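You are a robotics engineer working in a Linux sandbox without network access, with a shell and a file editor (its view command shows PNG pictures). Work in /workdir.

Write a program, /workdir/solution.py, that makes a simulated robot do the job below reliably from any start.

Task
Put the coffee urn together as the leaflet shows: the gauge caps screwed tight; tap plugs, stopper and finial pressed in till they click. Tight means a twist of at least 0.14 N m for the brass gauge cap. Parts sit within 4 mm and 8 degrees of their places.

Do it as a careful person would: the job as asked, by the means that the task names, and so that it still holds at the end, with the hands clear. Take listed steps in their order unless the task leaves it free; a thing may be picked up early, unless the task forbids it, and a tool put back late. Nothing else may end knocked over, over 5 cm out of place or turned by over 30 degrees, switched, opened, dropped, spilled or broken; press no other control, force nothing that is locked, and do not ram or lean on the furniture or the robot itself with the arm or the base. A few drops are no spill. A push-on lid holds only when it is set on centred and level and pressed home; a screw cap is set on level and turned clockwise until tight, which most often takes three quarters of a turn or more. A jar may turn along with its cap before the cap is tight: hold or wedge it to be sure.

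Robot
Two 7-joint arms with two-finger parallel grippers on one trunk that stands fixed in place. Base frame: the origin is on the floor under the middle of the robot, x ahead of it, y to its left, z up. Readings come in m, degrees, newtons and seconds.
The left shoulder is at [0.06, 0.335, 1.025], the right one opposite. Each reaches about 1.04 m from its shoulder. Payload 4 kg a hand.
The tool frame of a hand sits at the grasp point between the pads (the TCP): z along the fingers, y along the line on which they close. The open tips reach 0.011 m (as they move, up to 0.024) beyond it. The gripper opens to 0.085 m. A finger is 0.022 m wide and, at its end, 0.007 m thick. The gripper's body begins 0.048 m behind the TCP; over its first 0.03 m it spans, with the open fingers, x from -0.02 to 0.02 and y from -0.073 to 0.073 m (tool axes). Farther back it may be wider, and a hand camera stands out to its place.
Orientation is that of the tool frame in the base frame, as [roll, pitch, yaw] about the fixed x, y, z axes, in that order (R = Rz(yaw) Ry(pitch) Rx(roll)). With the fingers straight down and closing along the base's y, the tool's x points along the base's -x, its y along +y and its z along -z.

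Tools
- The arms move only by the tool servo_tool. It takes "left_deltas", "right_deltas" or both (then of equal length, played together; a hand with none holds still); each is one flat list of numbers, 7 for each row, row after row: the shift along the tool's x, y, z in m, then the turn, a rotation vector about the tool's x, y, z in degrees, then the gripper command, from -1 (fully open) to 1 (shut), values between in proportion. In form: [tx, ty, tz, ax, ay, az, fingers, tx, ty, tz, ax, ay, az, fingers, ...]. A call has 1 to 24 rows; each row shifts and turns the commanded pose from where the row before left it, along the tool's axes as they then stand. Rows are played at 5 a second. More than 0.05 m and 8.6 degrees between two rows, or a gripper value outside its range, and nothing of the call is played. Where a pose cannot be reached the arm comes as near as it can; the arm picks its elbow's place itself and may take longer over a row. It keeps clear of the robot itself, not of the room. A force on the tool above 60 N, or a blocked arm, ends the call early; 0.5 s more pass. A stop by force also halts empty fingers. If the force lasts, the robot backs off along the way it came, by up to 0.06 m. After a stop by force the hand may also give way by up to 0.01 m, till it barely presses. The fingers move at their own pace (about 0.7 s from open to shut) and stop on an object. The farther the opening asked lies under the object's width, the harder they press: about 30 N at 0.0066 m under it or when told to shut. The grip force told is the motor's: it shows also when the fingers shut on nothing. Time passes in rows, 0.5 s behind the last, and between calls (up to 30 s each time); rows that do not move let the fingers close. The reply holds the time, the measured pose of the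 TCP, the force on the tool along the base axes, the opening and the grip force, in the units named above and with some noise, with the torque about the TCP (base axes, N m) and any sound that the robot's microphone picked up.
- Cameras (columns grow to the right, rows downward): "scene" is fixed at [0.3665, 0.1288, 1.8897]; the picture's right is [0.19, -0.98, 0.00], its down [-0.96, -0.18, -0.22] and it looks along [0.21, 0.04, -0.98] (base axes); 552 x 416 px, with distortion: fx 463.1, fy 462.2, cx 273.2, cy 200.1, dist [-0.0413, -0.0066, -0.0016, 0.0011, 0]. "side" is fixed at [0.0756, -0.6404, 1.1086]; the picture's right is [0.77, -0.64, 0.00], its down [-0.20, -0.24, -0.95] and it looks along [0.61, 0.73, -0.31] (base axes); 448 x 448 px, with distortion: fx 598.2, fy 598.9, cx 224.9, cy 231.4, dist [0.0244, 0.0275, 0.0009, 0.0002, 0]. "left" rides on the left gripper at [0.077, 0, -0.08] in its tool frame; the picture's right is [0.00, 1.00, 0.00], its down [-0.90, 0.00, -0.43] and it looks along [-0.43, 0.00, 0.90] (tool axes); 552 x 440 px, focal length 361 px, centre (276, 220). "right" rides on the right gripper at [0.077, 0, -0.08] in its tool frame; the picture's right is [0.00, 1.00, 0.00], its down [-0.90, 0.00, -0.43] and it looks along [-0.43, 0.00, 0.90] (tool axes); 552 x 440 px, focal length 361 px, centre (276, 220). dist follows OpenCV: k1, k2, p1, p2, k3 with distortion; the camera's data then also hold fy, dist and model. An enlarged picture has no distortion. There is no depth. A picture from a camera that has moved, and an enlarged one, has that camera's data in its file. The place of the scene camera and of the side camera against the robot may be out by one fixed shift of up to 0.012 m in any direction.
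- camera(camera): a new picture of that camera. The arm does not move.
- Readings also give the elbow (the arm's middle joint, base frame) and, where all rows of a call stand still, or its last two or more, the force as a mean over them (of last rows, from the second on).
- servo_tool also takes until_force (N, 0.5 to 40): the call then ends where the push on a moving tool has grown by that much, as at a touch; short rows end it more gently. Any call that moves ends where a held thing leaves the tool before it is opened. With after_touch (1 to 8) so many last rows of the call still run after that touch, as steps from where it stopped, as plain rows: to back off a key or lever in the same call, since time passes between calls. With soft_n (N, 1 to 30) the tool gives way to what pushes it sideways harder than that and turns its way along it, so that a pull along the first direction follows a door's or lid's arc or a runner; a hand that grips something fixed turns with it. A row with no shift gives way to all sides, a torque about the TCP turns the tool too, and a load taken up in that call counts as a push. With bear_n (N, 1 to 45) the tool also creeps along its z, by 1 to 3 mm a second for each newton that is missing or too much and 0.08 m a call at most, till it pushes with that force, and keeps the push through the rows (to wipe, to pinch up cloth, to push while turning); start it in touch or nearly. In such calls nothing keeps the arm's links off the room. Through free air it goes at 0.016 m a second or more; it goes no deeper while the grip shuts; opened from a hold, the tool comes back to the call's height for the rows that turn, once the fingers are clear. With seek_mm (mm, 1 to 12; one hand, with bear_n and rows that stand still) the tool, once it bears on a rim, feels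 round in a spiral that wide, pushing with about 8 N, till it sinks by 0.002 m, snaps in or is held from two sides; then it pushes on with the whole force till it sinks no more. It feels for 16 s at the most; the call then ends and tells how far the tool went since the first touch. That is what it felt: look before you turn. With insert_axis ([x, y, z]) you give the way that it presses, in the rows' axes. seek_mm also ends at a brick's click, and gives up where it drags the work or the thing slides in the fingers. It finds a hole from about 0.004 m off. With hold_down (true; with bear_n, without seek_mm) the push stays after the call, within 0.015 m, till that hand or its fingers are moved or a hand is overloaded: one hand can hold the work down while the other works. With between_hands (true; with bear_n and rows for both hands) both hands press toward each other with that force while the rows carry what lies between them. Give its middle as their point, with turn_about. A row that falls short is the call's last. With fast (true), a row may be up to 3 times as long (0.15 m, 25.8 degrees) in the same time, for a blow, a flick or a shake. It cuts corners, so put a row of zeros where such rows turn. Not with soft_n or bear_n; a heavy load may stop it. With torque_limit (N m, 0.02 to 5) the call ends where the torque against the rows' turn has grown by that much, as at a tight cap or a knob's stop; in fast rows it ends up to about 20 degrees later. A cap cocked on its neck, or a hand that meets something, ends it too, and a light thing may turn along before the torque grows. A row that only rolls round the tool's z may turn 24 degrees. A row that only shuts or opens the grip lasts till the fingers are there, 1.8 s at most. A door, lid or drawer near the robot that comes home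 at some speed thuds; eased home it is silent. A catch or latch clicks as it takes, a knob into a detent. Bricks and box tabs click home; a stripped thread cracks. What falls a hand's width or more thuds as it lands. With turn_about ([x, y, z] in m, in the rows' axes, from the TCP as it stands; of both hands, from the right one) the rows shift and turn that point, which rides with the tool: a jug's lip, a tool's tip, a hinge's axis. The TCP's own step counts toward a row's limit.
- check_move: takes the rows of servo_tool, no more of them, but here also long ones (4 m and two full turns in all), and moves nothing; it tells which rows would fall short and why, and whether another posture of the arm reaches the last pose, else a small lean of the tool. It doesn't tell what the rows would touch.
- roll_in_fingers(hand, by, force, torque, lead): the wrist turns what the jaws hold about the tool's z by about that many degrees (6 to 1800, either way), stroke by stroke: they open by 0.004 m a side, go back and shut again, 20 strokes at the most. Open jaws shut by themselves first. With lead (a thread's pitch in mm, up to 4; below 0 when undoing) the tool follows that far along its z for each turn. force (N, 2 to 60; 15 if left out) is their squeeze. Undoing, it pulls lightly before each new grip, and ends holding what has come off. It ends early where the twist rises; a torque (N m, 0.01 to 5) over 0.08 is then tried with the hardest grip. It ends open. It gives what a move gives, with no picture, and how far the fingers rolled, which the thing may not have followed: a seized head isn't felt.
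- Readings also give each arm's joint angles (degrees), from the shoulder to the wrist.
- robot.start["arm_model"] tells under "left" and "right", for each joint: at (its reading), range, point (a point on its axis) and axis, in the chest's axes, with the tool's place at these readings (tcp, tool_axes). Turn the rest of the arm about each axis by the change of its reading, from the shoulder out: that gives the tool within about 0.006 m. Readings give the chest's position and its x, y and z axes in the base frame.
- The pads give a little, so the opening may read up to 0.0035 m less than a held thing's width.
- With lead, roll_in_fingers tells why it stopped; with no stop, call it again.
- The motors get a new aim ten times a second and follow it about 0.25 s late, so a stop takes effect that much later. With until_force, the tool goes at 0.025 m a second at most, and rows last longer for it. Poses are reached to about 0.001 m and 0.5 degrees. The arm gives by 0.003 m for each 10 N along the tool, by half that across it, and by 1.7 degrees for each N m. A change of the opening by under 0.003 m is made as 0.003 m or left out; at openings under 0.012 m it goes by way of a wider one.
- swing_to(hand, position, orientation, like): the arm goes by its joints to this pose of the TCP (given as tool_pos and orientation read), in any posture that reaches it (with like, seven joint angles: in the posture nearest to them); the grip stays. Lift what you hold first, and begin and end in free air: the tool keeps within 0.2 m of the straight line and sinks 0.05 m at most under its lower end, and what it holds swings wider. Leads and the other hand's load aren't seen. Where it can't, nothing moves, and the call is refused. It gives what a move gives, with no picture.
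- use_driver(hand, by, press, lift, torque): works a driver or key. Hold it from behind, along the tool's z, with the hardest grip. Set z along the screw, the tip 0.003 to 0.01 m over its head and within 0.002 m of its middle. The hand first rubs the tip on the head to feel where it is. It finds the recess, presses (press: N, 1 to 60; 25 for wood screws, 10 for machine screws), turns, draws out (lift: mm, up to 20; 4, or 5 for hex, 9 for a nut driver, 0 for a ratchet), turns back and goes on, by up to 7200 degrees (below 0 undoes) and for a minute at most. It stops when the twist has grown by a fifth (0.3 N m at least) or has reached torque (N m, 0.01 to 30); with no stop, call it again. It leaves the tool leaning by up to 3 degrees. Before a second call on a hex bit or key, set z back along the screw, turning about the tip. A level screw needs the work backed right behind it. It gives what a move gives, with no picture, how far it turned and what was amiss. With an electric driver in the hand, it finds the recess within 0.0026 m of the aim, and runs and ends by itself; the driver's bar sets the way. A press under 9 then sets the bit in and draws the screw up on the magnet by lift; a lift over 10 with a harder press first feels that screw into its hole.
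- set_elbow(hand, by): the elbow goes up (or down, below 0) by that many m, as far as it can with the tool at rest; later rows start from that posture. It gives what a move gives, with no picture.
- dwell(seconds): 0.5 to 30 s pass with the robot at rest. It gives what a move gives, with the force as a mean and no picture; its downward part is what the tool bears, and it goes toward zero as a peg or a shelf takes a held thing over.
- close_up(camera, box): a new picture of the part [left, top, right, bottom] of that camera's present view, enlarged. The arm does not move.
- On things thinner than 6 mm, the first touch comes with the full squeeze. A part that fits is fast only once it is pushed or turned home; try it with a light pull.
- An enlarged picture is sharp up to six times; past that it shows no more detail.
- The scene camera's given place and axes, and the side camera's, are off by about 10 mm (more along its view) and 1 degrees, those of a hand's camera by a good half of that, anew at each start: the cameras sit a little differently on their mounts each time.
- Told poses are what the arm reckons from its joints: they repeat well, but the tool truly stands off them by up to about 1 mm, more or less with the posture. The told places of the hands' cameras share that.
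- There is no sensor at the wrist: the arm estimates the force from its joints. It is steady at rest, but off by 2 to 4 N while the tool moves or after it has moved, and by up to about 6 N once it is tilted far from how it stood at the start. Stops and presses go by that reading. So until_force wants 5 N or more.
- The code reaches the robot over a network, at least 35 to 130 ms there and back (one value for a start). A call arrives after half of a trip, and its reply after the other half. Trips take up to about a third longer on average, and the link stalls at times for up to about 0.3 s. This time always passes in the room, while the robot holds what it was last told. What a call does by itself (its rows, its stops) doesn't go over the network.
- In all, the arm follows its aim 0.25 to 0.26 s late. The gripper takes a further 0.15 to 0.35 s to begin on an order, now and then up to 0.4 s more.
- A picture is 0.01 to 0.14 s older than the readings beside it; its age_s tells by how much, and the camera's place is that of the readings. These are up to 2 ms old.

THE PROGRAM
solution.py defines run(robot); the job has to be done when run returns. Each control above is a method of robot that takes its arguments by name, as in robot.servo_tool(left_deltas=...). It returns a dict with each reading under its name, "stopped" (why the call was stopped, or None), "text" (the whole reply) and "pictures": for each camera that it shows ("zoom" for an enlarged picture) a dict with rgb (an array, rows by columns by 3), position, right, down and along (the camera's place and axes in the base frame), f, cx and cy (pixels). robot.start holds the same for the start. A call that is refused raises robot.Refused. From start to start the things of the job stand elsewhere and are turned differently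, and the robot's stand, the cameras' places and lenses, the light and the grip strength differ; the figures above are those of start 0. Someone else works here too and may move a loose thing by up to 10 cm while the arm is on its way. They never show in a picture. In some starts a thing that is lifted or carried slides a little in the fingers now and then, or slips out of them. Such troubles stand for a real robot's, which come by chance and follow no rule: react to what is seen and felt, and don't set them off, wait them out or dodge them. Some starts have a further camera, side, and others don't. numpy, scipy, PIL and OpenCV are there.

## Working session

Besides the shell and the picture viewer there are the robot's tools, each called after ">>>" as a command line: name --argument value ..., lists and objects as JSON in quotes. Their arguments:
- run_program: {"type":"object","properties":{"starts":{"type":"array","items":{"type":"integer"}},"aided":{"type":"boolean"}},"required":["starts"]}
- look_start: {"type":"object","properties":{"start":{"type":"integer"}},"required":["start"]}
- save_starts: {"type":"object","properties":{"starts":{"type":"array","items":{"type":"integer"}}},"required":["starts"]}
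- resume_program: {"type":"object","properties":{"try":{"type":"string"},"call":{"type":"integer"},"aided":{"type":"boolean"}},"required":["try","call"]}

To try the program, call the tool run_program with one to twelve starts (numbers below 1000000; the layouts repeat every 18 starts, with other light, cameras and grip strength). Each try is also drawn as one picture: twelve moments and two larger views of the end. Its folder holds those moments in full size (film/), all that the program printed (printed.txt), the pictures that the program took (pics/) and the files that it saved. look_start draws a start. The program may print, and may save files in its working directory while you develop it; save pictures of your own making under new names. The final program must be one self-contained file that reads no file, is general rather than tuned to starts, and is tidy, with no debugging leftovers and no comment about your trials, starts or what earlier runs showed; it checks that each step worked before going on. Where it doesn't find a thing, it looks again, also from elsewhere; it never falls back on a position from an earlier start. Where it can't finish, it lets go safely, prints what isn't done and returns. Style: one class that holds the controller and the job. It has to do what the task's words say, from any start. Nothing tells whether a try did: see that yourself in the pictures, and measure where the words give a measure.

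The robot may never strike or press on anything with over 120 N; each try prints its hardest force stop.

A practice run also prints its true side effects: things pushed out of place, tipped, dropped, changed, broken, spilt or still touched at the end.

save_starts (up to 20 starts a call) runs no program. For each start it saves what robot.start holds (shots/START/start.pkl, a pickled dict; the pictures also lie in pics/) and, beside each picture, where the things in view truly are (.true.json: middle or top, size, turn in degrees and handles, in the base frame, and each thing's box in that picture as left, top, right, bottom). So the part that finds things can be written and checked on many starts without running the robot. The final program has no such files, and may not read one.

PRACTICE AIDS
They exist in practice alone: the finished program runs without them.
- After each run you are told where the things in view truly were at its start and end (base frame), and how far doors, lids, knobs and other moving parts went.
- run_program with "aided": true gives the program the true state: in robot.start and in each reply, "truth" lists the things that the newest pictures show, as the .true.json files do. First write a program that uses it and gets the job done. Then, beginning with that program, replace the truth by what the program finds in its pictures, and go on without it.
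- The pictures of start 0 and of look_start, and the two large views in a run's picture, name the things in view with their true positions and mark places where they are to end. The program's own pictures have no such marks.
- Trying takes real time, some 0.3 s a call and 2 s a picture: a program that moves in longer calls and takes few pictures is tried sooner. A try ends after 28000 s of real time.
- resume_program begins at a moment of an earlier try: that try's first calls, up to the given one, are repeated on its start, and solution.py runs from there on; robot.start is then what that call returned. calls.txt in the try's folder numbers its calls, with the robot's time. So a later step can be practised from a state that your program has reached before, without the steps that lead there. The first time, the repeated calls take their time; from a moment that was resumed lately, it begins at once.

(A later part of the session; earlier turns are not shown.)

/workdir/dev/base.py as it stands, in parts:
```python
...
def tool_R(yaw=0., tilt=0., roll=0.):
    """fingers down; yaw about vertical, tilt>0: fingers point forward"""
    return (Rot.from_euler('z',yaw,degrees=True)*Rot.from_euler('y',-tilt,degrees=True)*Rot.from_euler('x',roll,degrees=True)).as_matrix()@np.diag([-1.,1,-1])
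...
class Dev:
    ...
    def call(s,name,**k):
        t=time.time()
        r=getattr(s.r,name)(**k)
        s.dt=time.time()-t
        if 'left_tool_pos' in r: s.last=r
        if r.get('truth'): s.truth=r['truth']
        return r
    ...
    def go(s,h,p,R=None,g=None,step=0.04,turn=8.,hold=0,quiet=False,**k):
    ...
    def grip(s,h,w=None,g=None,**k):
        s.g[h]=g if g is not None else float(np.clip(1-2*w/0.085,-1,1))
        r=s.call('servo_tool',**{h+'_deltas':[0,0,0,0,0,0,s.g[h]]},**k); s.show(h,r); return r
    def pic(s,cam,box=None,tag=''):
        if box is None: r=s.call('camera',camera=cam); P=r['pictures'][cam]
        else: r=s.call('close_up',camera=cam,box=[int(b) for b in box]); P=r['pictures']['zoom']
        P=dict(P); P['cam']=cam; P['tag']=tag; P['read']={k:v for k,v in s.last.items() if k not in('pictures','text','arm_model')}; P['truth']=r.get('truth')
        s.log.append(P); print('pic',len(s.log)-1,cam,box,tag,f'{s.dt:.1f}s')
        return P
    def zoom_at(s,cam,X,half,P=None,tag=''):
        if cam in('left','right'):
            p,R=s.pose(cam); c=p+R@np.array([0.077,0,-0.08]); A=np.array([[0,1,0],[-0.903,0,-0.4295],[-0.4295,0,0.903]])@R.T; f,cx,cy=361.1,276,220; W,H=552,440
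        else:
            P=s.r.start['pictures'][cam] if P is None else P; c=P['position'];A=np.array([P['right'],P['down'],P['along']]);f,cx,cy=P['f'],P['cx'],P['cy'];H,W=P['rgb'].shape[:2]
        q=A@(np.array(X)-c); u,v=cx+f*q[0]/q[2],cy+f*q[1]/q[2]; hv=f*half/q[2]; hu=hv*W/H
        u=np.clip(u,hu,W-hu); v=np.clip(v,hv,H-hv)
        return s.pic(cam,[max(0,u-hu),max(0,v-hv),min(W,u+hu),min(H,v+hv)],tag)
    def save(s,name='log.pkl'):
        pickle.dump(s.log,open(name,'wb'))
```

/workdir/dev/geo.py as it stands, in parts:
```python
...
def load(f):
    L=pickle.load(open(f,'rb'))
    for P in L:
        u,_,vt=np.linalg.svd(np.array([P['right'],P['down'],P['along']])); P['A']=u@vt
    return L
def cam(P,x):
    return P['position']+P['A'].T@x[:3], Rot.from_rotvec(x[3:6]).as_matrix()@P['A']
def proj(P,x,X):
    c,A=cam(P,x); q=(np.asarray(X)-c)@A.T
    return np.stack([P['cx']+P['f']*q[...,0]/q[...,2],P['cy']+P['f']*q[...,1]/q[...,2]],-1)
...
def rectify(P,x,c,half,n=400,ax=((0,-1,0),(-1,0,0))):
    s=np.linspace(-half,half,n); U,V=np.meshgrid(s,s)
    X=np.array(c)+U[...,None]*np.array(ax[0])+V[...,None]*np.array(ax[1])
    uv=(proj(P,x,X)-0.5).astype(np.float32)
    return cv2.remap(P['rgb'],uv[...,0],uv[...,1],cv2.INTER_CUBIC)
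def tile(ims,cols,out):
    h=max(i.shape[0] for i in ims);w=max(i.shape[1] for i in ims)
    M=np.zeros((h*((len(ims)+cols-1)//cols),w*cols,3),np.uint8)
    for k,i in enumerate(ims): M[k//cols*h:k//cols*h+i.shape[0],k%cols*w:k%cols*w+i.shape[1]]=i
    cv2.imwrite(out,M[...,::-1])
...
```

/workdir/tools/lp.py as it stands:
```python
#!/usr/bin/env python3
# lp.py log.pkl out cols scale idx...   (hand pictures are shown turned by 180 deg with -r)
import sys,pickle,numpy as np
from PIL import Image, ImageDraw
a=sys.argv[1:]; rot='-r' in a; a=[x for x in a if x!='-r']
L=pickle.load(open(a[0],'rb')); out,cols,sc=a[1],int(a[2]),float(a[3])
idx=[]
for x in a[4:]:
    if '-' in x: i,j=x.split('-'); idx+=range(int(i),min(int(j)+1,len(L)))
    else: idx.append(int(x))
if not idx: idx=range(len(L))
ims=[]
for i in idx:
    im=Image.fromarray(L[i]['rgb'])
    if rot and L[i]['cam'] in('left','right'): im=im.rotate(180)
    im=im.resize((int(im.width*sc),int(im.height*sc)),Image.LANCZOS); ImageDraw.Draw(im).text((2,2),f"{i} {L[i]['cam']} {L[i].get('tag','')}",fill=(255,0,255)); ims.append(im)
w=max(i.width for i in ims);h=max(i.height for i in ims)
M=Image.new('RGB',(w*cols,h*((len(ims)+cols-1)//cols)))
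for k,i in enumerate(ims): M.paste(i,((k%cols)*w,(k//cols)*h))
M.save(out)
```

View /workdir/v/a.png

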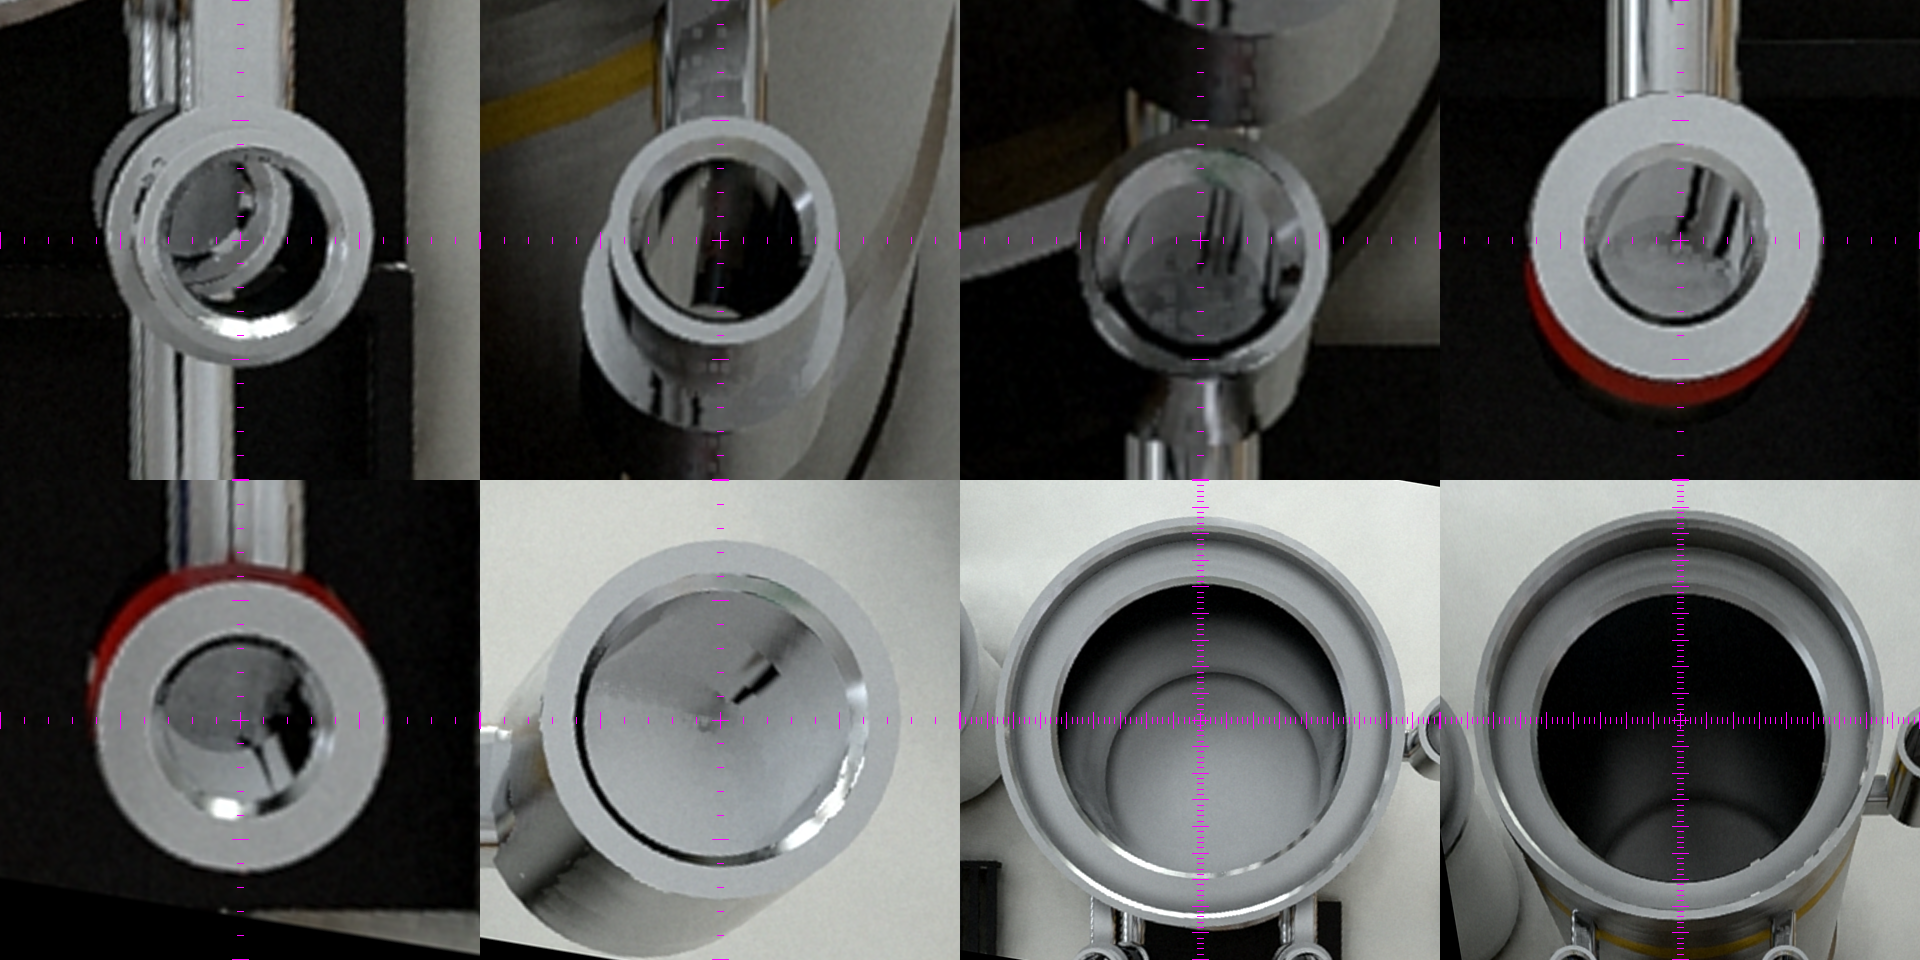

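```bash
cd /workdir; cat >> dev/geo.py <<'EOF'
def circ(c,r,n=48,a0=0,a1=2*np.pi):
    a=a0+(np.arange(n)+.5)/n*(a1-a0)
    return np.array(c)+r*np.c_[np.cos(a),np.sin(a),0*a], np.c_[-np.sin(a),np.cos(a),0*a]
def seg(a,b,n=20,m=0.08):
    a=np.array(a,float);b=np.array(b,float);s=np.linspace(m,1-m,n)[:,None]
    return a+s*(b-a),np.tile((b-a)/np.linalg.norm(b-a),(n,1))
def prep(P):
    if 'im' not in P: P['im']=cv2.GaussianBlur(np.sqrt(P['rgb'].astype(np.float32)/255+0.01),(0,0),0.7)
    return P['im']
def edges(P,x,X,T,w):
    """w in metres; returns idx, edge uv, normals, strength, m/px"""
    c,A=cam(P,x); dep=(X-c)@A[2]
    uv=proj(P,x,X); t=proj(P,x,X+1e-4*T)-uv; t/=np.linalg.norm(t,axis=1)[:,None]+1e-12; n=np.c_[t[:,1],-t[:,0]]
    H,W=P['rgb'].shape[:2]; wp=max(1.5,w*P['f']/max(np.median(dep),.02))
    ok=np.where((dep>.02)&(uv[:,0]>wp+3)&(uv[:,0]<W-wp-3)&(uv[:,1]>wp+3)&(uv[:,1]<H-wp-3))[0]
    if len(ok)<3: return None
    uv,n,t=uv[ok],n[ok],t[ok]; s=np.arange(-wp-1,wp+1.01,0.5)
    im=prep(P); pr=0
    for k in(-1.5,0,1.5):
        q=(uv[:,None]+s[None,:,None]*n[:,None]+k*t[:,None]-.5).astype(np.float32); pr=pr+cv2.remap(im,q[...,0],q[...,1],cv2.INTER_LINEAR)/3
    g=np.linalg.norm(pr[:,2:]-pr[:,:-2],axis=2); s=s[1:-1]
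    pk=(g[:,1:-1]>=g[:,:-2])&(g[:,1:-1]>g[:,2:])
    sc=np.where(pk,g[:,1:-1],0)*np.exp(-.5*(s[1:-1]/wp/0.7)**2); j=sc.argmax(1)+1; i=np.arange(len(j))
    a,b,cc=g[i,j-1],g[i,j],g[i,j+1]; off=s[j]+0.5*np.clip(0.5*(a-cc)/(a-2*b+cc-1e-9),-.5,.5)
    good=(sc.max(1)>0.025)
    return ok[good],(uv+off[:,None]*n)[good],n[good],b[good],(dep[ok]/P['f'])[good]
def fitmodel(views,model,p0,free,x0,ws,pose_sig=0.0004,fix_cam=False,verbose=True):
    """views: list of (P,group)"""
    G=sorted(set(g for P,g in views)); p=dict(p0); x=np.array(x0,float); e=np.zeros((len(G),3))
    def pts(p,P,x,g,e):
        cs=model(p,cam(P,x)[0]); return np.concatenate([c[1][0] for c in cs])+e[G.index(g)],np.concatenate([c[1][1] for c in cs]),np.concatenate([[c[0]]*len(c[1][0]) for c in cs])
    for w in ws:
        O=[]
        for P,g in views:
            X,T,nm=pts(p,P,x,g,e); o=edges(P,x,X,T,w)
            if o is not None and len(o[0]): O.append((P,g,o,nm[o[0]]))
        def unpack(v):
            q=dict(p); q.update(zip(free,v[:len(free)])); return q,(x if fix_cam else v[len(free):len(free)+6]),v[len(free)+6:].reshape(-1,3)
        def res(v):
            q,xx,ee=unpack(v); out=[]
            for P,g,(i,uv,n,b,mp),_ in O:
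                X=pts(q,P,xx,g,ee)[0][i]; out.append(((proj(P,xx,X)-uv)*n).sum(1)*mp)
            return np.concatenate(out)
        v=np.r_[[p[k] for k in free],x,e.ravel()]
        J=np.array([(res(v+np.eye(len(v))[k]*1e-6)-res(v))/1e-6 for k in range(len(v))]).T; r0=res(v); dv=np.zeros(len(v))
        Pr=np.r_[np.full(len(free),1/0.01**2),np.full(6,1/0.01**2),np.full(e.size,1/pose_sig**2)]; m=np.r_[np.zeros(len(free)+6),e.ravel()]
        for it in range(10):
            r=r0+J@dv; wt=1/(1+(r/(w/4))**2)**2/0.0005**2
            dv=-np.linalg.solve(J.T@(J*wt[:,None])+np.diag(Pr),J.T@(wt*r0)+Pr*m)
        p,x,e=unpack(v+dv); r=r0+J@dv
        if verbose: print('w',w,'n',len(r),'mad',np.median(np.abs(r))*1000,'cam',x[:3]*1000,np.degrees(x[3:]))
    nm=np.concatenate([o[3] for o in O])
    if verbose:
        print({k:(int((nm==k).sum()),round(float(np.median(np.abs(r[nm==k])))*1000,2)) for k in sorted(set(map(str,nm)))})
        print({k:round(float(p[k])*1000,2) for k in free}); print('pose err',np.round(e*1000,2).tolist())
    return p,x,e,G
def overlay(P,x,cs,e=0,sc=1.0):
    im=cv2.resize(P['rgb'],None,fx=sc,fy=sc,interpolation=cv2.INTER_CUBIC)
    for n,(X,T) in cs:
        for u in proj(P,x,X+e)*sc-.5:
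            if np.abs(u).max()<5000: cv2.circle(im,(int(u[0]*16),int(u[1]*16)),12,(255,0,255),-1,cv2.LINE_AA,4)
    return im[::-1,::-1]
EOF
cat > dev/t3.py <<'EOF'
from geo import *
L=load('runs/004_start0/log.pkl')
x=np.r_[-.004,-.0043,.0023,np.radians([-.08,.65,.72])]
p=dict(x=716,y=109.5,yaw=0,zr=916,rr=76.5,rr2=73.5,rr3=71.5,zr3=914,zd=908,rm=57,rm2=54.5,zm=905.5,gx=95,gy=40,zu=916,ru=9.5,ru2=8,ru3=6.7,zu3=914.5,zl=836,rl=10.3,rl2=8.7,tx=150,ty=40,zt=829.3,rt=12,rt2=7.7,rt3=6.3,zt3=828,fx=0,fy=100,zf=907,rf=15,rf2=12.2,rf3=10.7,zf3=905.5,px=189,py=77,zp=724,pb=61,zw=732,pw=109,z0=720,rc=11,zc=903,zc2=888)
p={k:v/1000 for k,v in p.items()}
def model(p,c):
    o=[]
    for n,r,z in[('rim','rr','zr'),('rim2','rr2','zr'),('rim3','rr3','zr3'),('m','rm','zd'),('m2','rm2','zm')]: o.append((n,circ([0,0,p[z]],p[r],96)))
    for s in(-1,1):
        for n,r,z in[('u','ru','zu'),('u2','ru2','zu'),('u3','ru3','zu3'),('l','rl','zl'),('l2','rl2','zl')]: o.append((n,circ([-p['gx'],s*p['gy'],p[z]],p[r],32)))
        for n,r,z in[('t','rt','zt'),('t2','rt2','zt'),('t3','rt3','zt3')]: o.append((n,circ([-p['tx'],s*p['ty'],p[z]],p[r],32)))
    for n,r,z in[('f','rf','zf'),('f2','rf2','zf'),('f3','rf3','zf3')]: o.append((n,circ([p['fx'],-p['fy'],p[z]],p[r],32)))
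    R=Rot.from_euler('z',p['yaw']).as_matrix()
    return [(n,(X@R.T+[p['x'],p['y'],0],T@R.T)) for n,(X,T) in o]
free=[k for k in p if k not in('px','py','zp','pb','zw','pw','z0','rc','zc','zc2')]
if __name__=='__main__':
    views=[(L[i],i//6) for i in range(54) if i%6 in(1,2,3,5)]
    p,x,e,G=fitmodel(views,model,p,['x','y','yaw','zr','zu','zl','zt','zf','gx','gy','tx','ty','fx','fy'],x,[.0015,.001,.001,.0007])
    p,x,e,G=fitmodel(views,model,p,free,x,[.0007,.0007,.0005,.0005])
    pickle.dump((p,x,e),open('dev/urn0.pkl','wb'))
    tile([overlay(L[i],x,model(p,None),e[i//6],1.15) for i in(1,2,3,13,14,15,31,32,44)],3,'v/a.png')
EOF
time python3 dev/t3.py
```

```text
w 0.0015 n 13148 mad 0.363727777626167 cam [-4.5169 -5.3023  1.9149] [0.0733 0.5846 0.7523]
w 0.001 n 12128 mad 0.20692034973702103 cam [-5.1192 -5.2735  2.0264] [0.0607 0.4961 0.7218]
w 0.001 n 12053 mad 0.19301136269750316 cam [-4.9852 -5.1977  2.2114] [0.0463 0.5193 0.66  ]
w 0.0007 n 11213 mad 0.16301569870765031 cam [-4.8923 -5.1788  2.257 ] [0.0403 0.5346 0.6383]
{'f': (446, 0.07), 'f2': (531, 0.09), 'f3': (534, 0.32), 'l': (874, 0.26), 'l2': (896, 0.13), 'm': (626, 0.29), 'm2': (309, 0.39), 'rim': (477, 0.31), 'rim2': (623, 0.37), 'rim3': (515, 0.27), 't': (810, 0.14), 't2': (769, 0.08), 't3': (798, 0.24), 'u': (939, 0.08), 'u2': (1006, 0.13), 'u3': (1060, 0.12)}
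{'x': 716.7, 'y': 108.89, 'yaw': -0.32, 'zr': 915.28, 'zu': 916.04, 'zl': 837.37, 'zt': 829.48, 'zf': 906.82, 'gx': 95.38, 'gy': 39.91, 'tx': 151.38, 'ty': 39.87, 'fx': -1.55, 'fy': 98.86}
pose err [[0.24, 0.04, 0.0], [0.33, 0.04, 0.12], [-0.18, -0.02, -0.08], [0.16, -0.05, -0.14], [0.07, 0.17, -0.11], [-0.25, -0.05, 0.11], [0.15, -0.3, 0.16], [0.16, 0.06, 0.02], [-0.69, 0.12, -0.6]]
w 0.0007 n 10955 mad 0.1253285653226896 cam [-4.8429 -5.3326  1.3289] [0.0126 0.5563 0.6443]
w 0.0007 n 11134 mad 0.12073646062149147 cam [-4.7955 -5.3972  0.1445] [0.0171 0.5647 0.6341]
w 0.0005 n 10999 mad 0.11467779345152239 cam [-4.8037 -5.4096  0.1831] [0.0168 0.5636 0.6385]
w 0.0005 n 11016 mad 0.11471654677343472 cam [-4.8053 -5.4127  0.2867] [0.0165 0.5629 0.6385]
{'f': (424, 0.07), 'f2': (527, 0.09), 'f3': (532, 0.12), 'l': (836, 0.15), 'l2': (877, 0.13), 'm': (612, 0.26), 'm2': (381, 0.3), 'rim': (473, 0.26), 'rim2': (678, 0.23), 'rim3': (494, 0.27), 't': (781, 0.07), 't2': (752, 0.06), 't3': (765, 0.08), 'u': (862, 0.07), 'u2': (989, 0.09), 'u3': (1033, 0.11)}
{'x': 717.54, 'y': 108.96, 'yaw': -0.92, 'zr': 915.28, 'rr': 77.06, 'rr2': 73.63, 'rr3': 72.19, 'zr3': 913.37, 'zd': 907.36, 'rm': 57.55, 'rm2': 55.5, 'zm': 905.21, 'gx': 96.14, 'gy': 40.22, 'zu': 915.77, 'ru': 9.64, 'ru2': 7.93, 'ru3': 6.69, 'zu3': 914.27, 'zl': 836.35, 'rl': 10.7, 'rl2': 8.71, 'tx': 152.59, 'ty': 40.23, 'zt': 828.51, 'rt': 12.26, 'rt2': 7.71, 'rt3': 6.61, 'zt3': 826.96, 'fx': -1.55, 'fy': 99.55, 'zf': 906.45, 'rf': 15.09, 'rf2': 12.34, 'rf3': 11.22, 'zf3': 905.02}
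pose err [[0.07, 0.05, -0.05], [0.02, 0.03, -0.0], [0.16, -0.04, -0.09], [0.07, 0.04, -0.19], [0.01, 0.12, -0.09], [-0.08, -0.09, 0.14], [0.14, -0.12, 0.31], [-0.02, 0.02, -0.03], [-0.38, -0.02, -0.0]]
real	0m31.426s
user	0m32.361s
sys	0m0.184s
```

View /workdir/v/a.png

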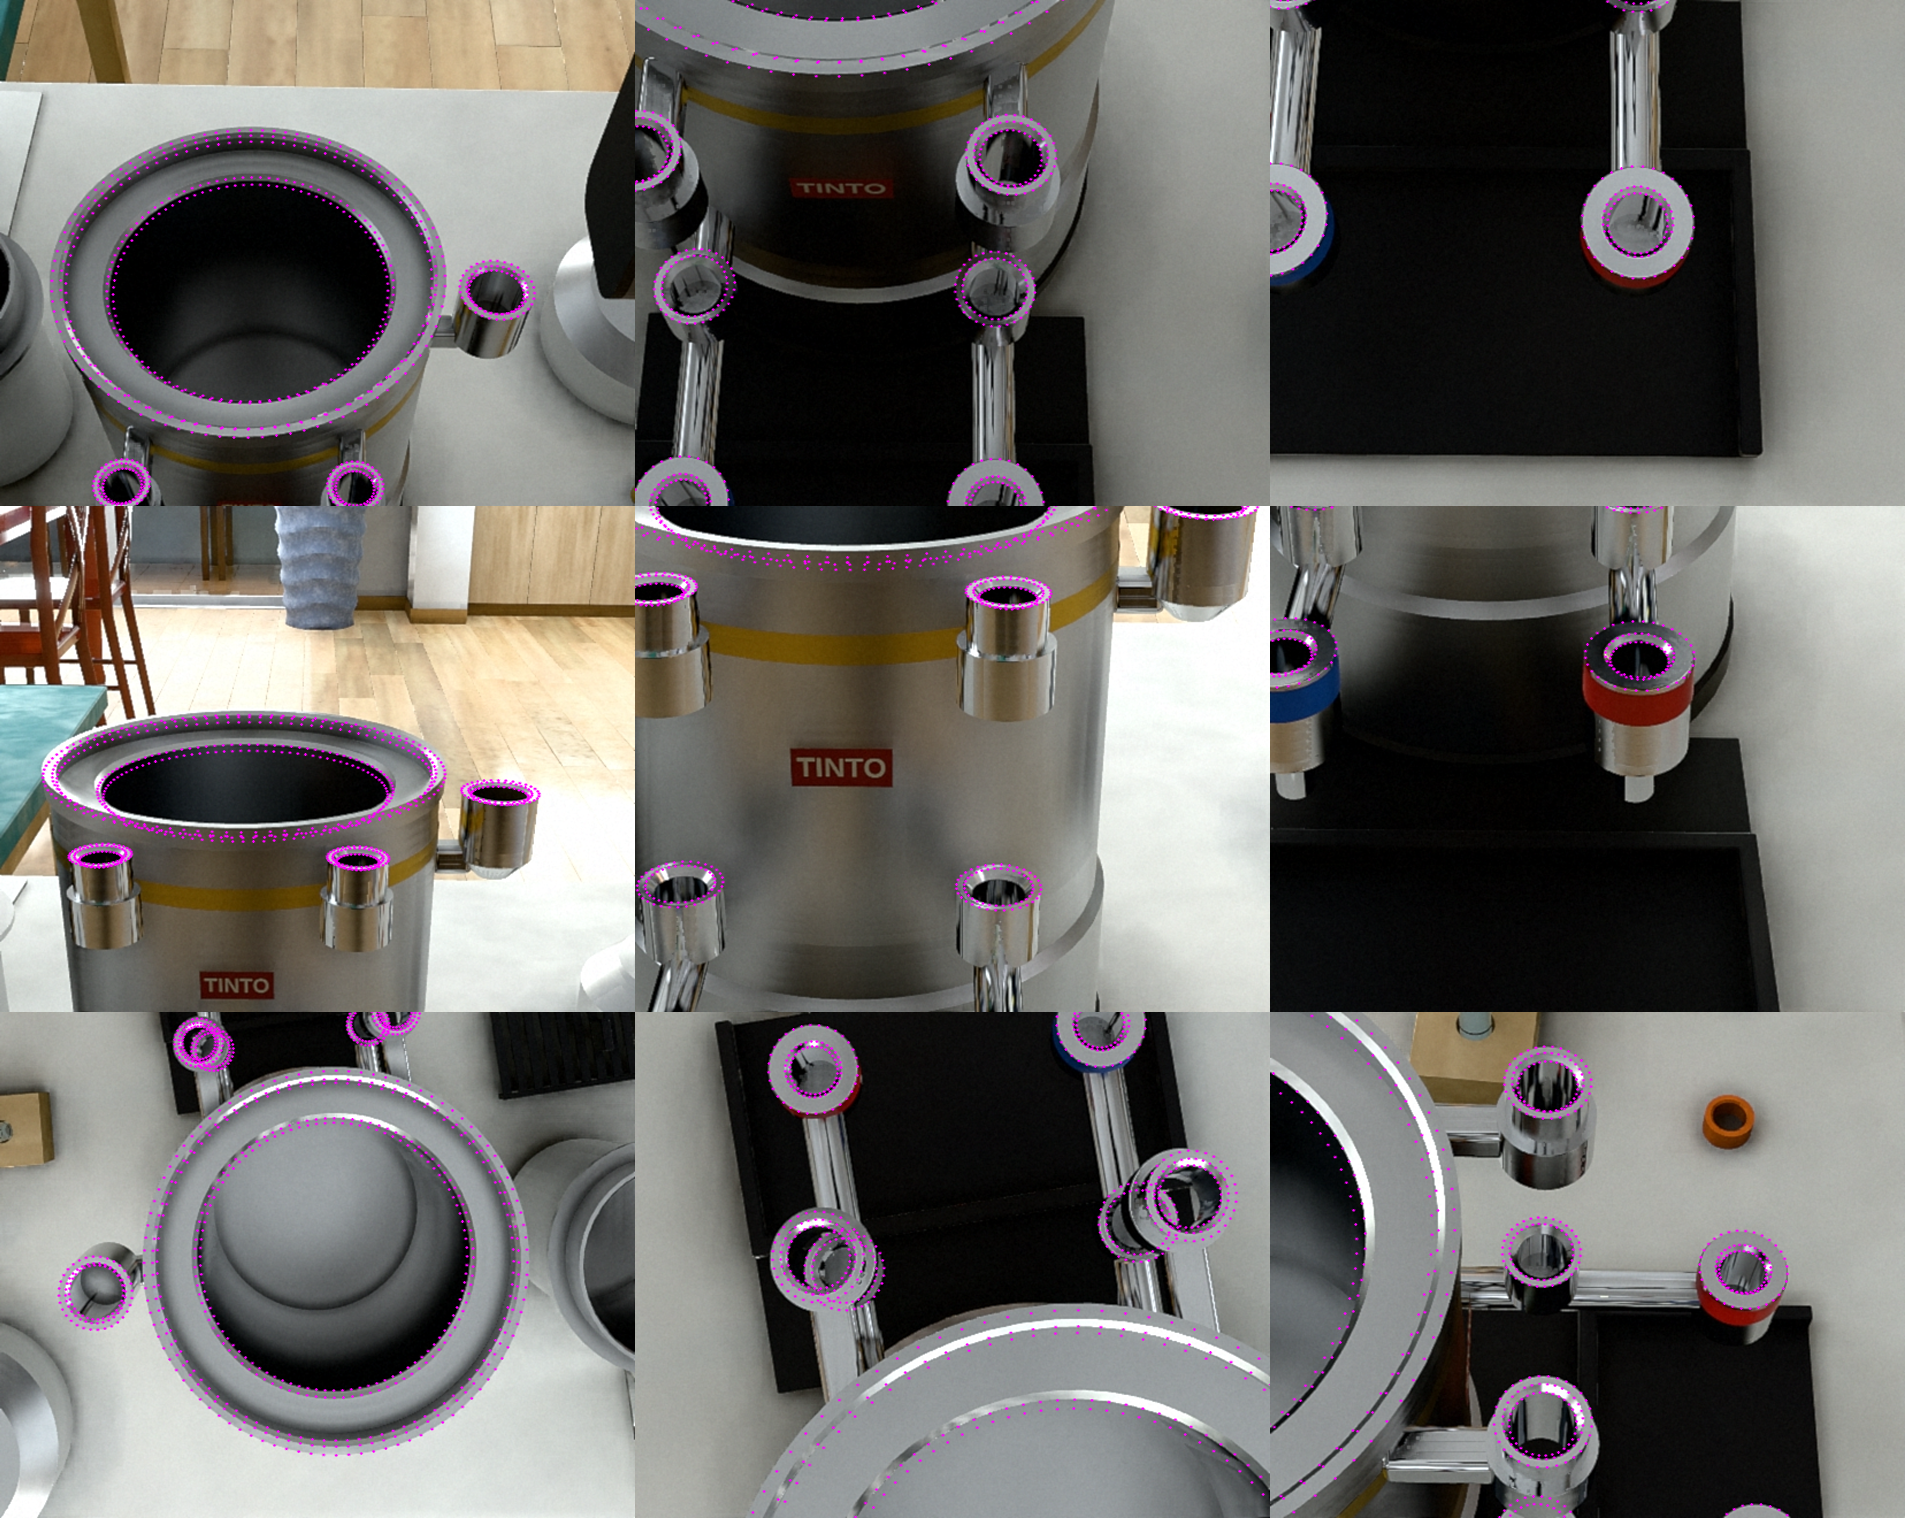

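```bash
cd /workdir; cat > dev/t4.py <<'EOF'
from geo import *
import t3
from t3 import L
p,x,e=pickle.load(open('dev/urn0.pkl','rb'))
p.update({k:v/1000 for k,v in dict(x=716.2,gx=95,tx=151.3,fx=0,zr=918.2,zr3=916.7,rr=76.2,rr2=73.2,rr3=71.7,zd=910,zm=908,rm=56.8,rm2=54.6).items()})
def model(p,c):
    o=[]
    if c is None: c=np.array([0,0,2.])
    for s in(-1,1):
        o.append(('side0',seg([-p['px']+.002,s*p['py'],p['z0'] if s*(c[1]-p['y'])>p['py'] else p['zw']],[-p['pw'],s*p['py'],p['z0'] if s*(c[1]-p['y'])>p['py'] else p['zw']])))
        o.append(('side1',seg([-p['pw'],s*p['py'],p['z0'] if s*(c[1]-p['y'])>p['py'] else p['zp']],[-p['pb'],s*p['py'],p['z0'] if s*(c[1]-p['y'])>p['py'] else p['zp']])))
        o.append(('col',circ([-p['gx'],s*p['gy'],p['zc']],p['rc'],32)))
    z=p['z0'] if c[0]<p['x']-p['px'] else p['zp']
    o.append(('front',seg([-p['px'],-.07,z],[-p['px'],.07,z],40)))
    R=Rot.from_euler('z',p['yaw']).as_matrix()
    return t3.model(p,c)+[(n,(X@R.T+[p['x'],p['y'],0],T@R.T)) for n,(X,T) in o]
if __name__=='__main__':
    views=[(L[i],i//6) for i in range(54) if i%6 in(1,2,3,4,5)]
    p,x,e,G=fitmodel(views,model,p,[k for k in p if k not in('pb','pw','zc2')],x,[.001,.001,.0007,.0007,.0005,.0005])
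    pickle.dump((p,x,e),open('dev/urn1.pkl','wb'))
    tile([overlay(L[i],x,model(p,cam(L[i],x)[0]),e[i//6],1.15) for i in(1,4,16,13,14,34,31,46,44)],3,'v/a.png')
EOF
time python3 dev/t4.py
```

```text
w 0.001 n 16598 mad 0.10193992416698057 cam [-4.5834 -5.3311  2.2231] [0.0061 0.5895 0.6171]
w 0.001 n 17636 mad 0.09460360497007654 cam [-4.5098 -5.3849  4.9233] [0.0123 0.5938 0.5953]
w 0.0007 n 17406 mad 0.08520891073844199 cam [-4.4944 -5.4241  5.7837] [0.0148 0.5941 0.5989]
w 0.0007 n 17771 mad 0.08536133686612057 cam [-4.4894 -5.4308  5.995 ] [0.013  0.5944 0.5973]
w 0.0005 n 17592 mad 0.08180084103737081 cam [-4.5008 -5.4599  5.7146] [0.0162 0.5934 0.6014]
w 0.0005 n 17583 mad 0.0815364080076839 cam [-4.5051 -5.4674  5.4896] [0.0176 0.5934 0.6018]
{'col': (939, 0.09), 'f': (443, 0.06), 'f2': (527, 0.09), 'f3': (545, 0.12), 'front': (29, 0.15), 'l': (1041, 0.14), 'l2': (1057, 0.12), 'm': (995, 0.1), 'm2': (998, 0.1), 'rim': (1067, 0.07), 'rim2': (960, 0.07), 'rim3': (1030, 0.07), 'side0': (535, 0.04), 'side1': (540, 0.05), 't': (1202, 0.06), 't2': (1147, 0.06), 't3': (1175, 0.09), 'u': (1023, 0.07), 'u2': (1132, 0.08), 'u3': (1198, 0.11)}
{'x': 714.75, 'y': 108.69, 'yaw': -1.34, 'zr': 917.43, 'rr': 75.79, 'rr2': 72.56, 'rr3': 70.96, 'zr3': 915.9, 'zd': 907.27, 'rm': 55.2, 'rm2': 55.2, 'zm': 907.27, 'gx': 93.15, 'gy': 39.64, 'zu': 914.71, 'ru': 9.49, 'ru2': 7.81, 'ru3': 6.58, 'zu3': 913.22, 'zl': 836.37, 'rl': 10.55, 'rl2': 8.58, 'tx': 148.81, 'ty': 39.64, 'zt': 828.69, 'rt': 12.09, 'rt2': 7.6, 'rt3': 6.51, 'zt3': 827.15, 'fx': 0.06, 'fy': 98.17, 'zf': 905.49, 'rf': 14.87, 'rf2': 12.16, 'rf3': 11.05, 'zf3': 904.09, 'px': 185.75, 'py': 76.01, 'zp': 724.71, 'zw': 732.86, 'z0': 722.01, 'rc': 11.53, 'zc': 902.84}
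pose err [[0.24, 0.08, -0.06], [0.11, 0.09, 0.24], [0.11, -0.07, 0.12], [0.26, 0.07, -0.24], [-0.2, 0.17, -0.18], [-0.04, -0.21, 0.16], [0.19, -0.08, 0.46], [-0.08, 0.06, -0.04], [-0.6, -0.11, -0.48]]
real	0m47.731s
user	0m48.523s
sys	0m0.211s
```

View /workdir/v/a.png

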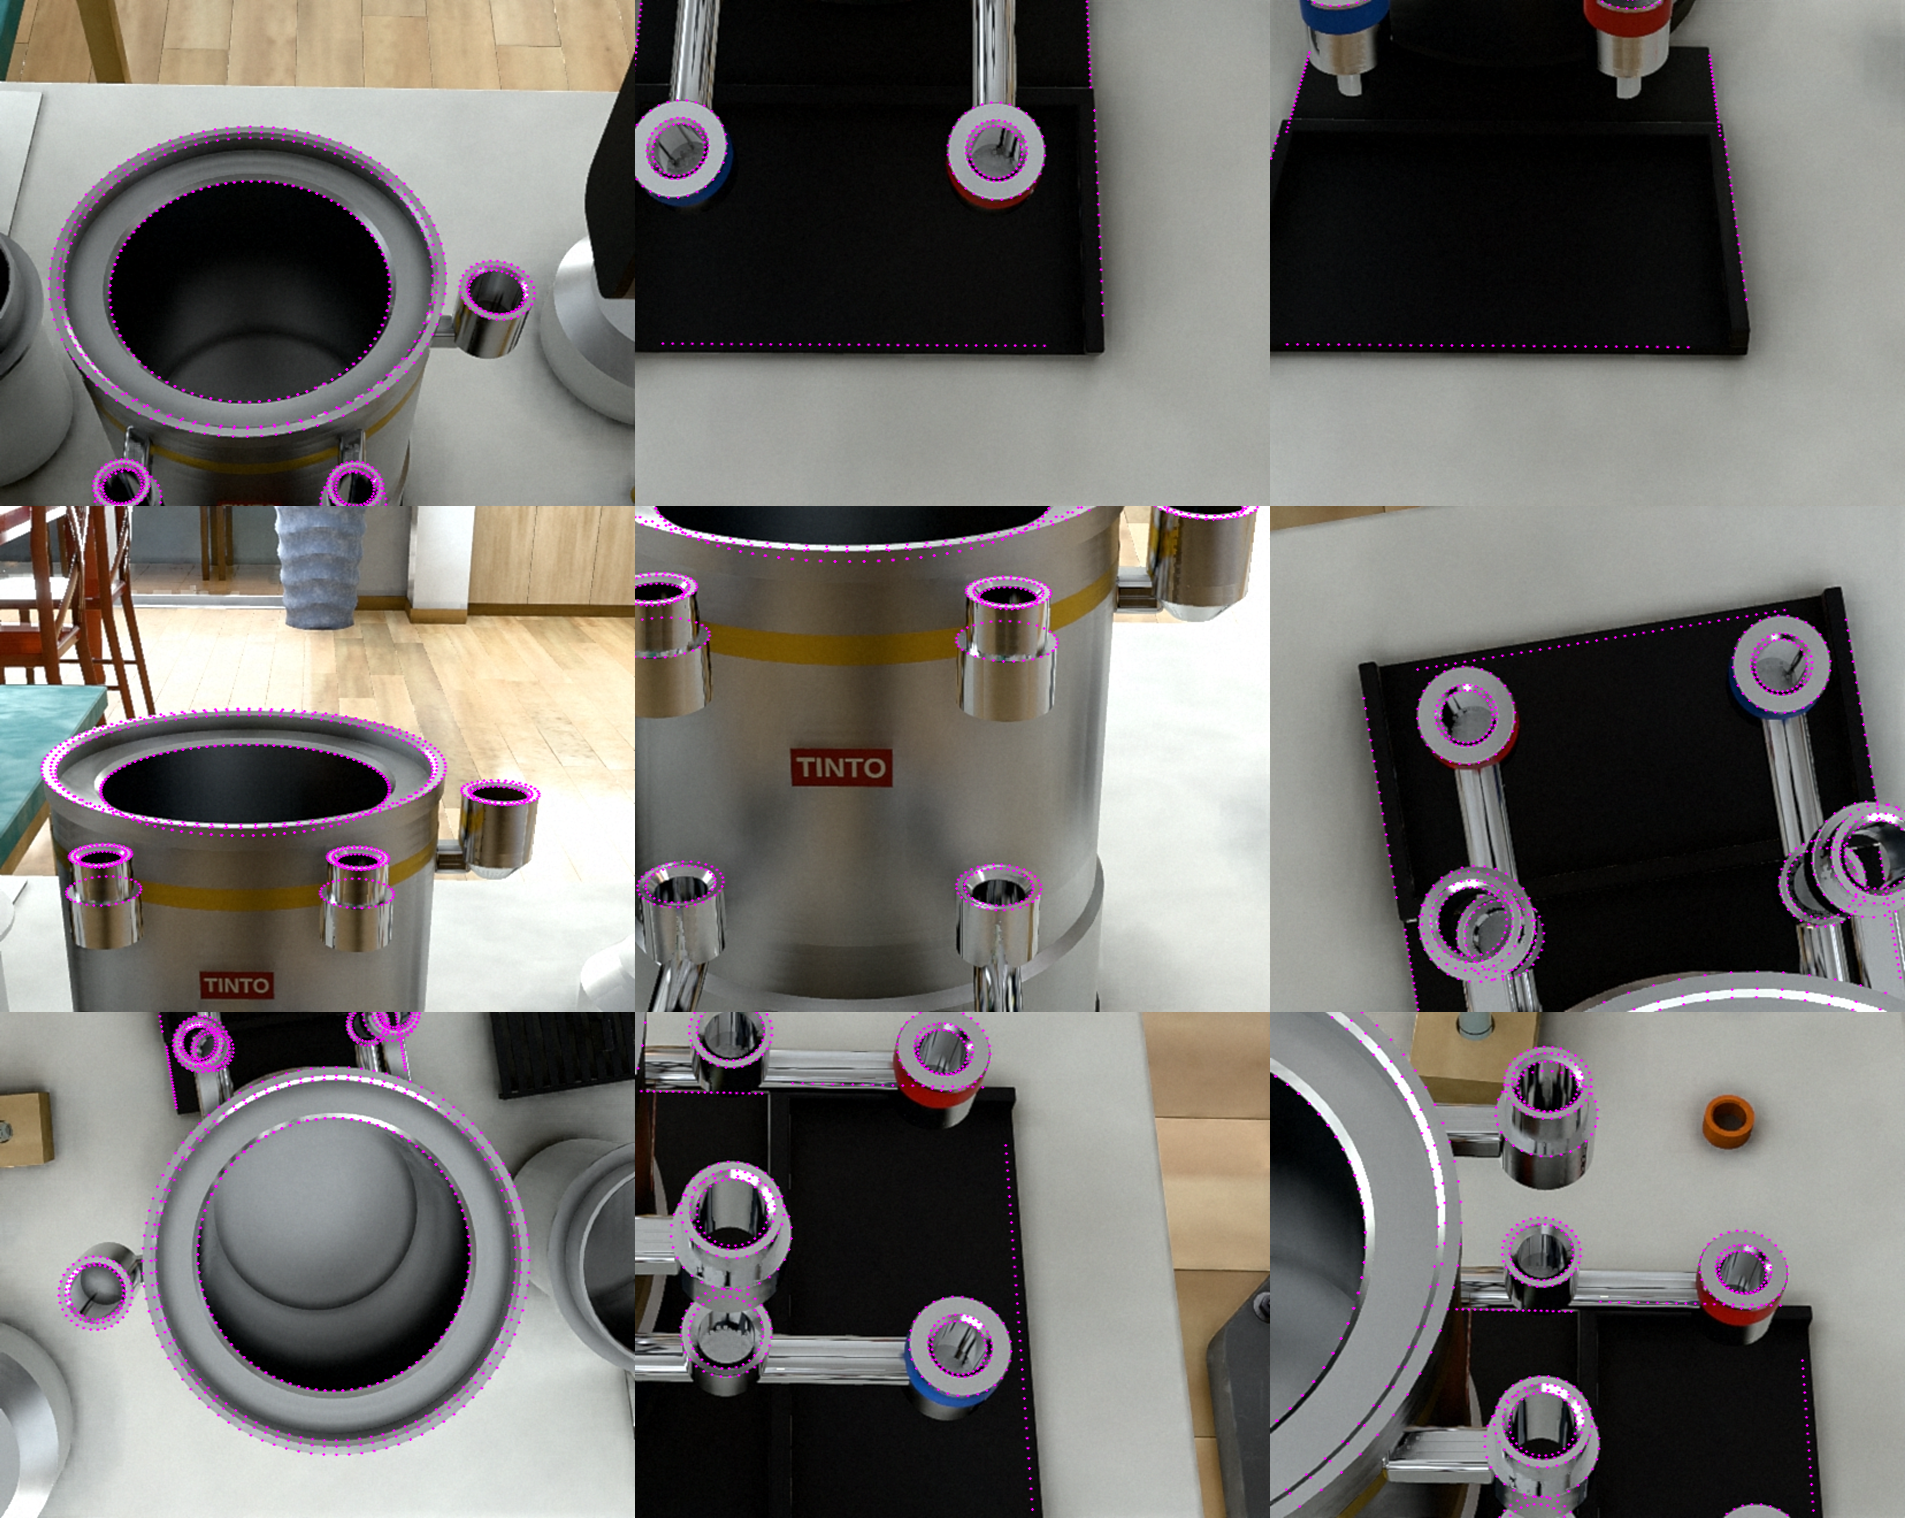

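```bash
cd /workdir; sed -i "s/print('pic',len(s.log)-1,cam,box,tag,f'{s.dt:.1f}s')/print('pic',len(s.log)-1,cam,tag)/" dev/base.py; cat > dev/e3.py <<'EOF'
def run(robot):
    d=Dev(robot)
    d.go('left',[0.4,0.45,1.1],tool_R(0,0))
    p=np.array([0.50,-0.15,0.86])
    az=np.degrees(np.arctan2(p[1]+0.6404,p[0]-0.0756))
    d.go('right',[0.48,-0.2,0.95],tool_R(-40,0))
    d.go('right',p,tool_R(az-90,0),hold=2)
    d.zoom_at('side',p+[0,0,0.08],0.14); d.zoom_at('side',p+[0,0,0.02],0.07)
    d.go('right',p,tool_R(az-180,0),hold=2)
    for w in(0.085,0.06,0.04,0.03,0.02,0.01,0.0):
        d.grip('right',w); d.call('dwell',seconds=0.5); print(d.last['right_width'],d.last['right_gripper_force'])
        d.zoom_at('side',p+[0,0,0.08],0.14,tag=str(w)); d.zoom_at('side',p+[0,0,0.02],0.07,tag=str(w)); d.pic('right',tag=str(w))
    d.grip('right',0.085)
    d.go('right',[0.5,-0.2,0.98],tool_R(-180,-25),hold=2); d.pic('right')
    d.save()
EOF
cat dev/base.py dev/e3.py > solution.py
```

```text
(no output)
```

>>> run_program --starts '[0]'

```text
start 0: the program ran to its end; ended at 34 s after 44 calls; force stops 0; side effects: none; picture: runs/005_start0/film.png
truly, at the start (base frame, m): inner coffee pot middle [0.769, 0.288, 0.78], turned -90.0 degrees; brass filter basket middle [0.785, 0.478, 0.75], turned -98.0 degrees; water spreader middle [0.597, 0.505, 0.733], turned -81.0 degrees; domed urn lid middle [0.835, -0.137, 0.765], turned -102.0 degrees; urn drip tray middle [0.545, 0.327, 0.73], turned -81.0 degrees; black drip grid middle [0.65, 0.311, 0.734], turned -90.0 degrees; gauge glass middle [0.648, -0.075, 0.777], turned -95.0 degrees; orange gauge seal middle [0.552, -0.048, 0.724], turned -111.0 degrees; gauge glass middle [0.645,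 -0.122, 0.777], turned -95.0 degrees; orange gauge seal middle [0.546, -0.117, 0.724], turned -94.0 degrees; brass finial middle [0.718, -0.119, 0.738], turned -112.0 degrees; brass gauge cap middle [0.536, -0.157, 0.734], turned -94.0 degrees; blue tap plug middle [0.641, -0.172, 0.748], turned -95.0 degrees; brass gauge cap middle [0.52, -0.212, 0.734], turned -87.0 degrees; red tap plug middle [0.636, -0.228, 0.748], turned -95.0 degrees; black filler stopper middle [0.549, -0.276, 0.734], turned -121.0 degrees
truly, at the end (base frame, m): inner coffee pot middle [0.769, 0.288, 0.78], turned -90.0 degrees; brass filter basket middle [0.785, 0.478, 0.75], turned -98.0 degrees; water spreader middle [0.597, 0.505, 0.733], turned -81.0 degrees; domed urn lid middle [0.835, -0.137, 0.765], turned -102.0 degrees; urn drip tray middle [0.545, 0.327, 0.73], turned -81.0 degrees; black drip grid middle [0.65, 0.311, 0.734], turned -90.0 degrees; gauge glass middle [0.648, -0.075, 0.777], turned -95.0 degrees; orange gauge seal middle [0.552, -0.048, 0.724], turned -111.0 degrees; gauge glass middle [0.645, -0.122, 0.777], turned -95.0 degrees; orange gauge seal middle [0.546, -0.117, 0.724], turned -94.0 degrees; brass finial middle [0.718, -0.119, 0.738], turned -112.0 degrees; brass gauge cap middle [0.536, -0.157, 0.734], turned -94.0 degrees; blue tap plug middle [0.641, -0.172, 0.748], turned -95.0 degrees; brass gauge cap middle [0.52, -0.212, 0.734], turned -87.0 degrees; red tap plug middle [0.636, -0.228, 0.748], turned -95.0 degrees; black filler stopper middle [0.549, -0.276, 0.734], turned -121.0 degrees
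-0.5, 0.7] T=[-0.02, 0.09, -0.04] w=0.0853 gf=0.1 stop=None ["right joints allow a turn about the tool's z of: [350.0, -110.0]"]
pic 0 side 
pic 1 side 
t=10.6 (1.0s) right [ 0.5007 -0.1498  0.861 ] err [0.7 0.2 1. ] [ 0.13  0.15 -0.23] F=[-0.1, -1.3, 0.3] T=[0.06, 0.02, 0.03] w=0.0853 gf=0.1 stop=None ["right joints allow a turn about the tool's z of: [250.0, -200.0]"]
t=11.4 (0.5s) right [ 0.5007 -0.1499  0.8608]  F=[-0.3, -1.3, 0.5] T=[0.07, -0.01, 0.02] w=0.0853 gf=0.1 stop=None ["right joints allow a turn about the tool's z of: [250.0, -200.0]"]
0.0853 0.1
pic 2 side 0.085
pic 3 side 0.085
pic 4 right 0.085
t=14.4 (0.4s) right [ 0.5007 -0.1499  0.8609]  F=[-0.1, -1.2, 0.3] T=[0.06, 0.02, 0.03] w=0.0605 gf=0.1 stop=None ["right joints allow a turn about the tool's z of: [250.0, -200.0]"]
0.0605 0.1
pic 5 side 0.06
pic 6 side 0.06
pic 7 right 0.06
t=17.2 (0.4s) right [ 0.5007 -0.1499  0.8609]  F=[-0.1, -1.2, 0.3] T=[0.06, 0.03, 0.02] w=0.0405 gf=0.1 stop=None ["right joints allow a turn about the tool's z of: [250.0, -200.0]"]
0.0405 0.0
pic 8 side 0.04
pic 9 side 0.04
pic 10 right 0.04
t=20.0 (0.3s) right [ 0.5007 -0.1499  0.8609]  F=[-0.1, -1.0, 0.2] T=[0.03, 0.02, 0.03] w=0.0303 gf=0.1 stop=None ["right joints allow a turn about the tool's z of: [250.0, -200.0]"]
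0.0303 0.0
pic 11 side 0.03
pic 12 side 0.03
pic 13 right 0.03
t=22.7 (0.4s) right [ 0.5007 -0.1499  0.8609]  F=[-0.2, -1.2, 0.4] T=[0.06, 0.01, 0.03] w=0.0204 gf=0.1 stop=None ["right joints allow a turn about the tool's z of: [250.0, -200.0]"]
0.0204 0.0
pic 14 side 0.02
pic 15 side 0.02
pic 16 right 0.02
t=25.4 (0.4s) right [ 0.5007 -0.1499  0.8609]  F=[-0.2, -1.2, 0.4] T=[0.07, 0.01, 0.03] w=0.0105 gf=0.1 stop=None ["right joints allow a turn about the tool's z of: [250.0, -200.0]"]
0.0105 0.1
pic 17 side 0.01
pic 18 side 0.01
pic 19 right 0.01
t=28.2 (0.4s) right [ 0.5007 -0.1499  0.8609]  F=[-0.3, -1.0, 0.3] T=[0.04, 0.0, 0.02] w=0.0 gf=22.4 stop=None ["right joints allow a turn about the tool's z of: [250.0, -200.0]"]
0.0 23.1
pic 20 side 0.0
pic 21 side 0.0
pic 22 right 0.0
t=31.6 (0.5s) right [ 0.5006 -0.1499  0.8609]  F=[0.5, -0.5, 0.1] T=[-0.02, 0.14, 0.05] w=0.0847 gf=0.0 stop=None ["right joints allow a turn about the tool's z of: [250.0, -200.0]"]
t=34.0 (1.0s) right [ 0.4998 -0.1998  0.9801] err [-0.2  0.2  0.1] [-0.   0.1 -0. ] F=[0.0, 1.2, 1.0] T=[-0.15, 0.06, -0.24] w=0.0847 gf=0.0 stop=None ["right joints allow a turn about the tool's z of: [220.0, -260.0]"]
pic 23 right
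```

```bash
cd /workdir; cat > dev/t5.py <<'EOF'
from geo import *
L=load('runs/005_start0/log.pkl')
def rpy(o): return Rot.from_euler('xyz', o, degrees=True).as_matrix()
ims=[]
for i,ax,h,off in[(0,0,.14,-.08),(2,1,.14,-.08),(11,1,.14,-.08),(20,1,.14,-.08),(1,0,.06,-.02),(3,1,.06,-.02),(12,1,.06,-.02),(21,1,.06,-.02)]:
    P=L[i]; R=rpy(P['read']['right_orientation']); p=np.array(P['read']['right_tool_pos'])
    im=rectify(P,np.zeros(6),p+off*R[:,2],h,480,(R[:,ax],R[:,2]))
    for k in np.arange(-30,30)*.01:
        u=int((k/h+1)/2*479); v=int(((k-off)/h+1)/2*479); c=(255,0,255) if abs(k)<1e-6 else (0,255,255) if round(k*100)%5==0 else None
        for (a,b),(a2,b2) in [(((u,0),(u,479)),((u,0),(u,8))),(((0,v),(479,v)),((0,v),(8,v)))]:
            if c: cv2.line(im,a,b,c,1)
            else: cv2.line(im,a2,b2,(0,255,255),1)
    ims.append(im)
tile(ims,4,'v/a.png')
EOF
python3 dev/t5.py; tools/lp.py runs/005_start0/log.pkl v/b.png 4 0.85 4 7 10 13 16 19 22 23
```

```text
(no output)
```

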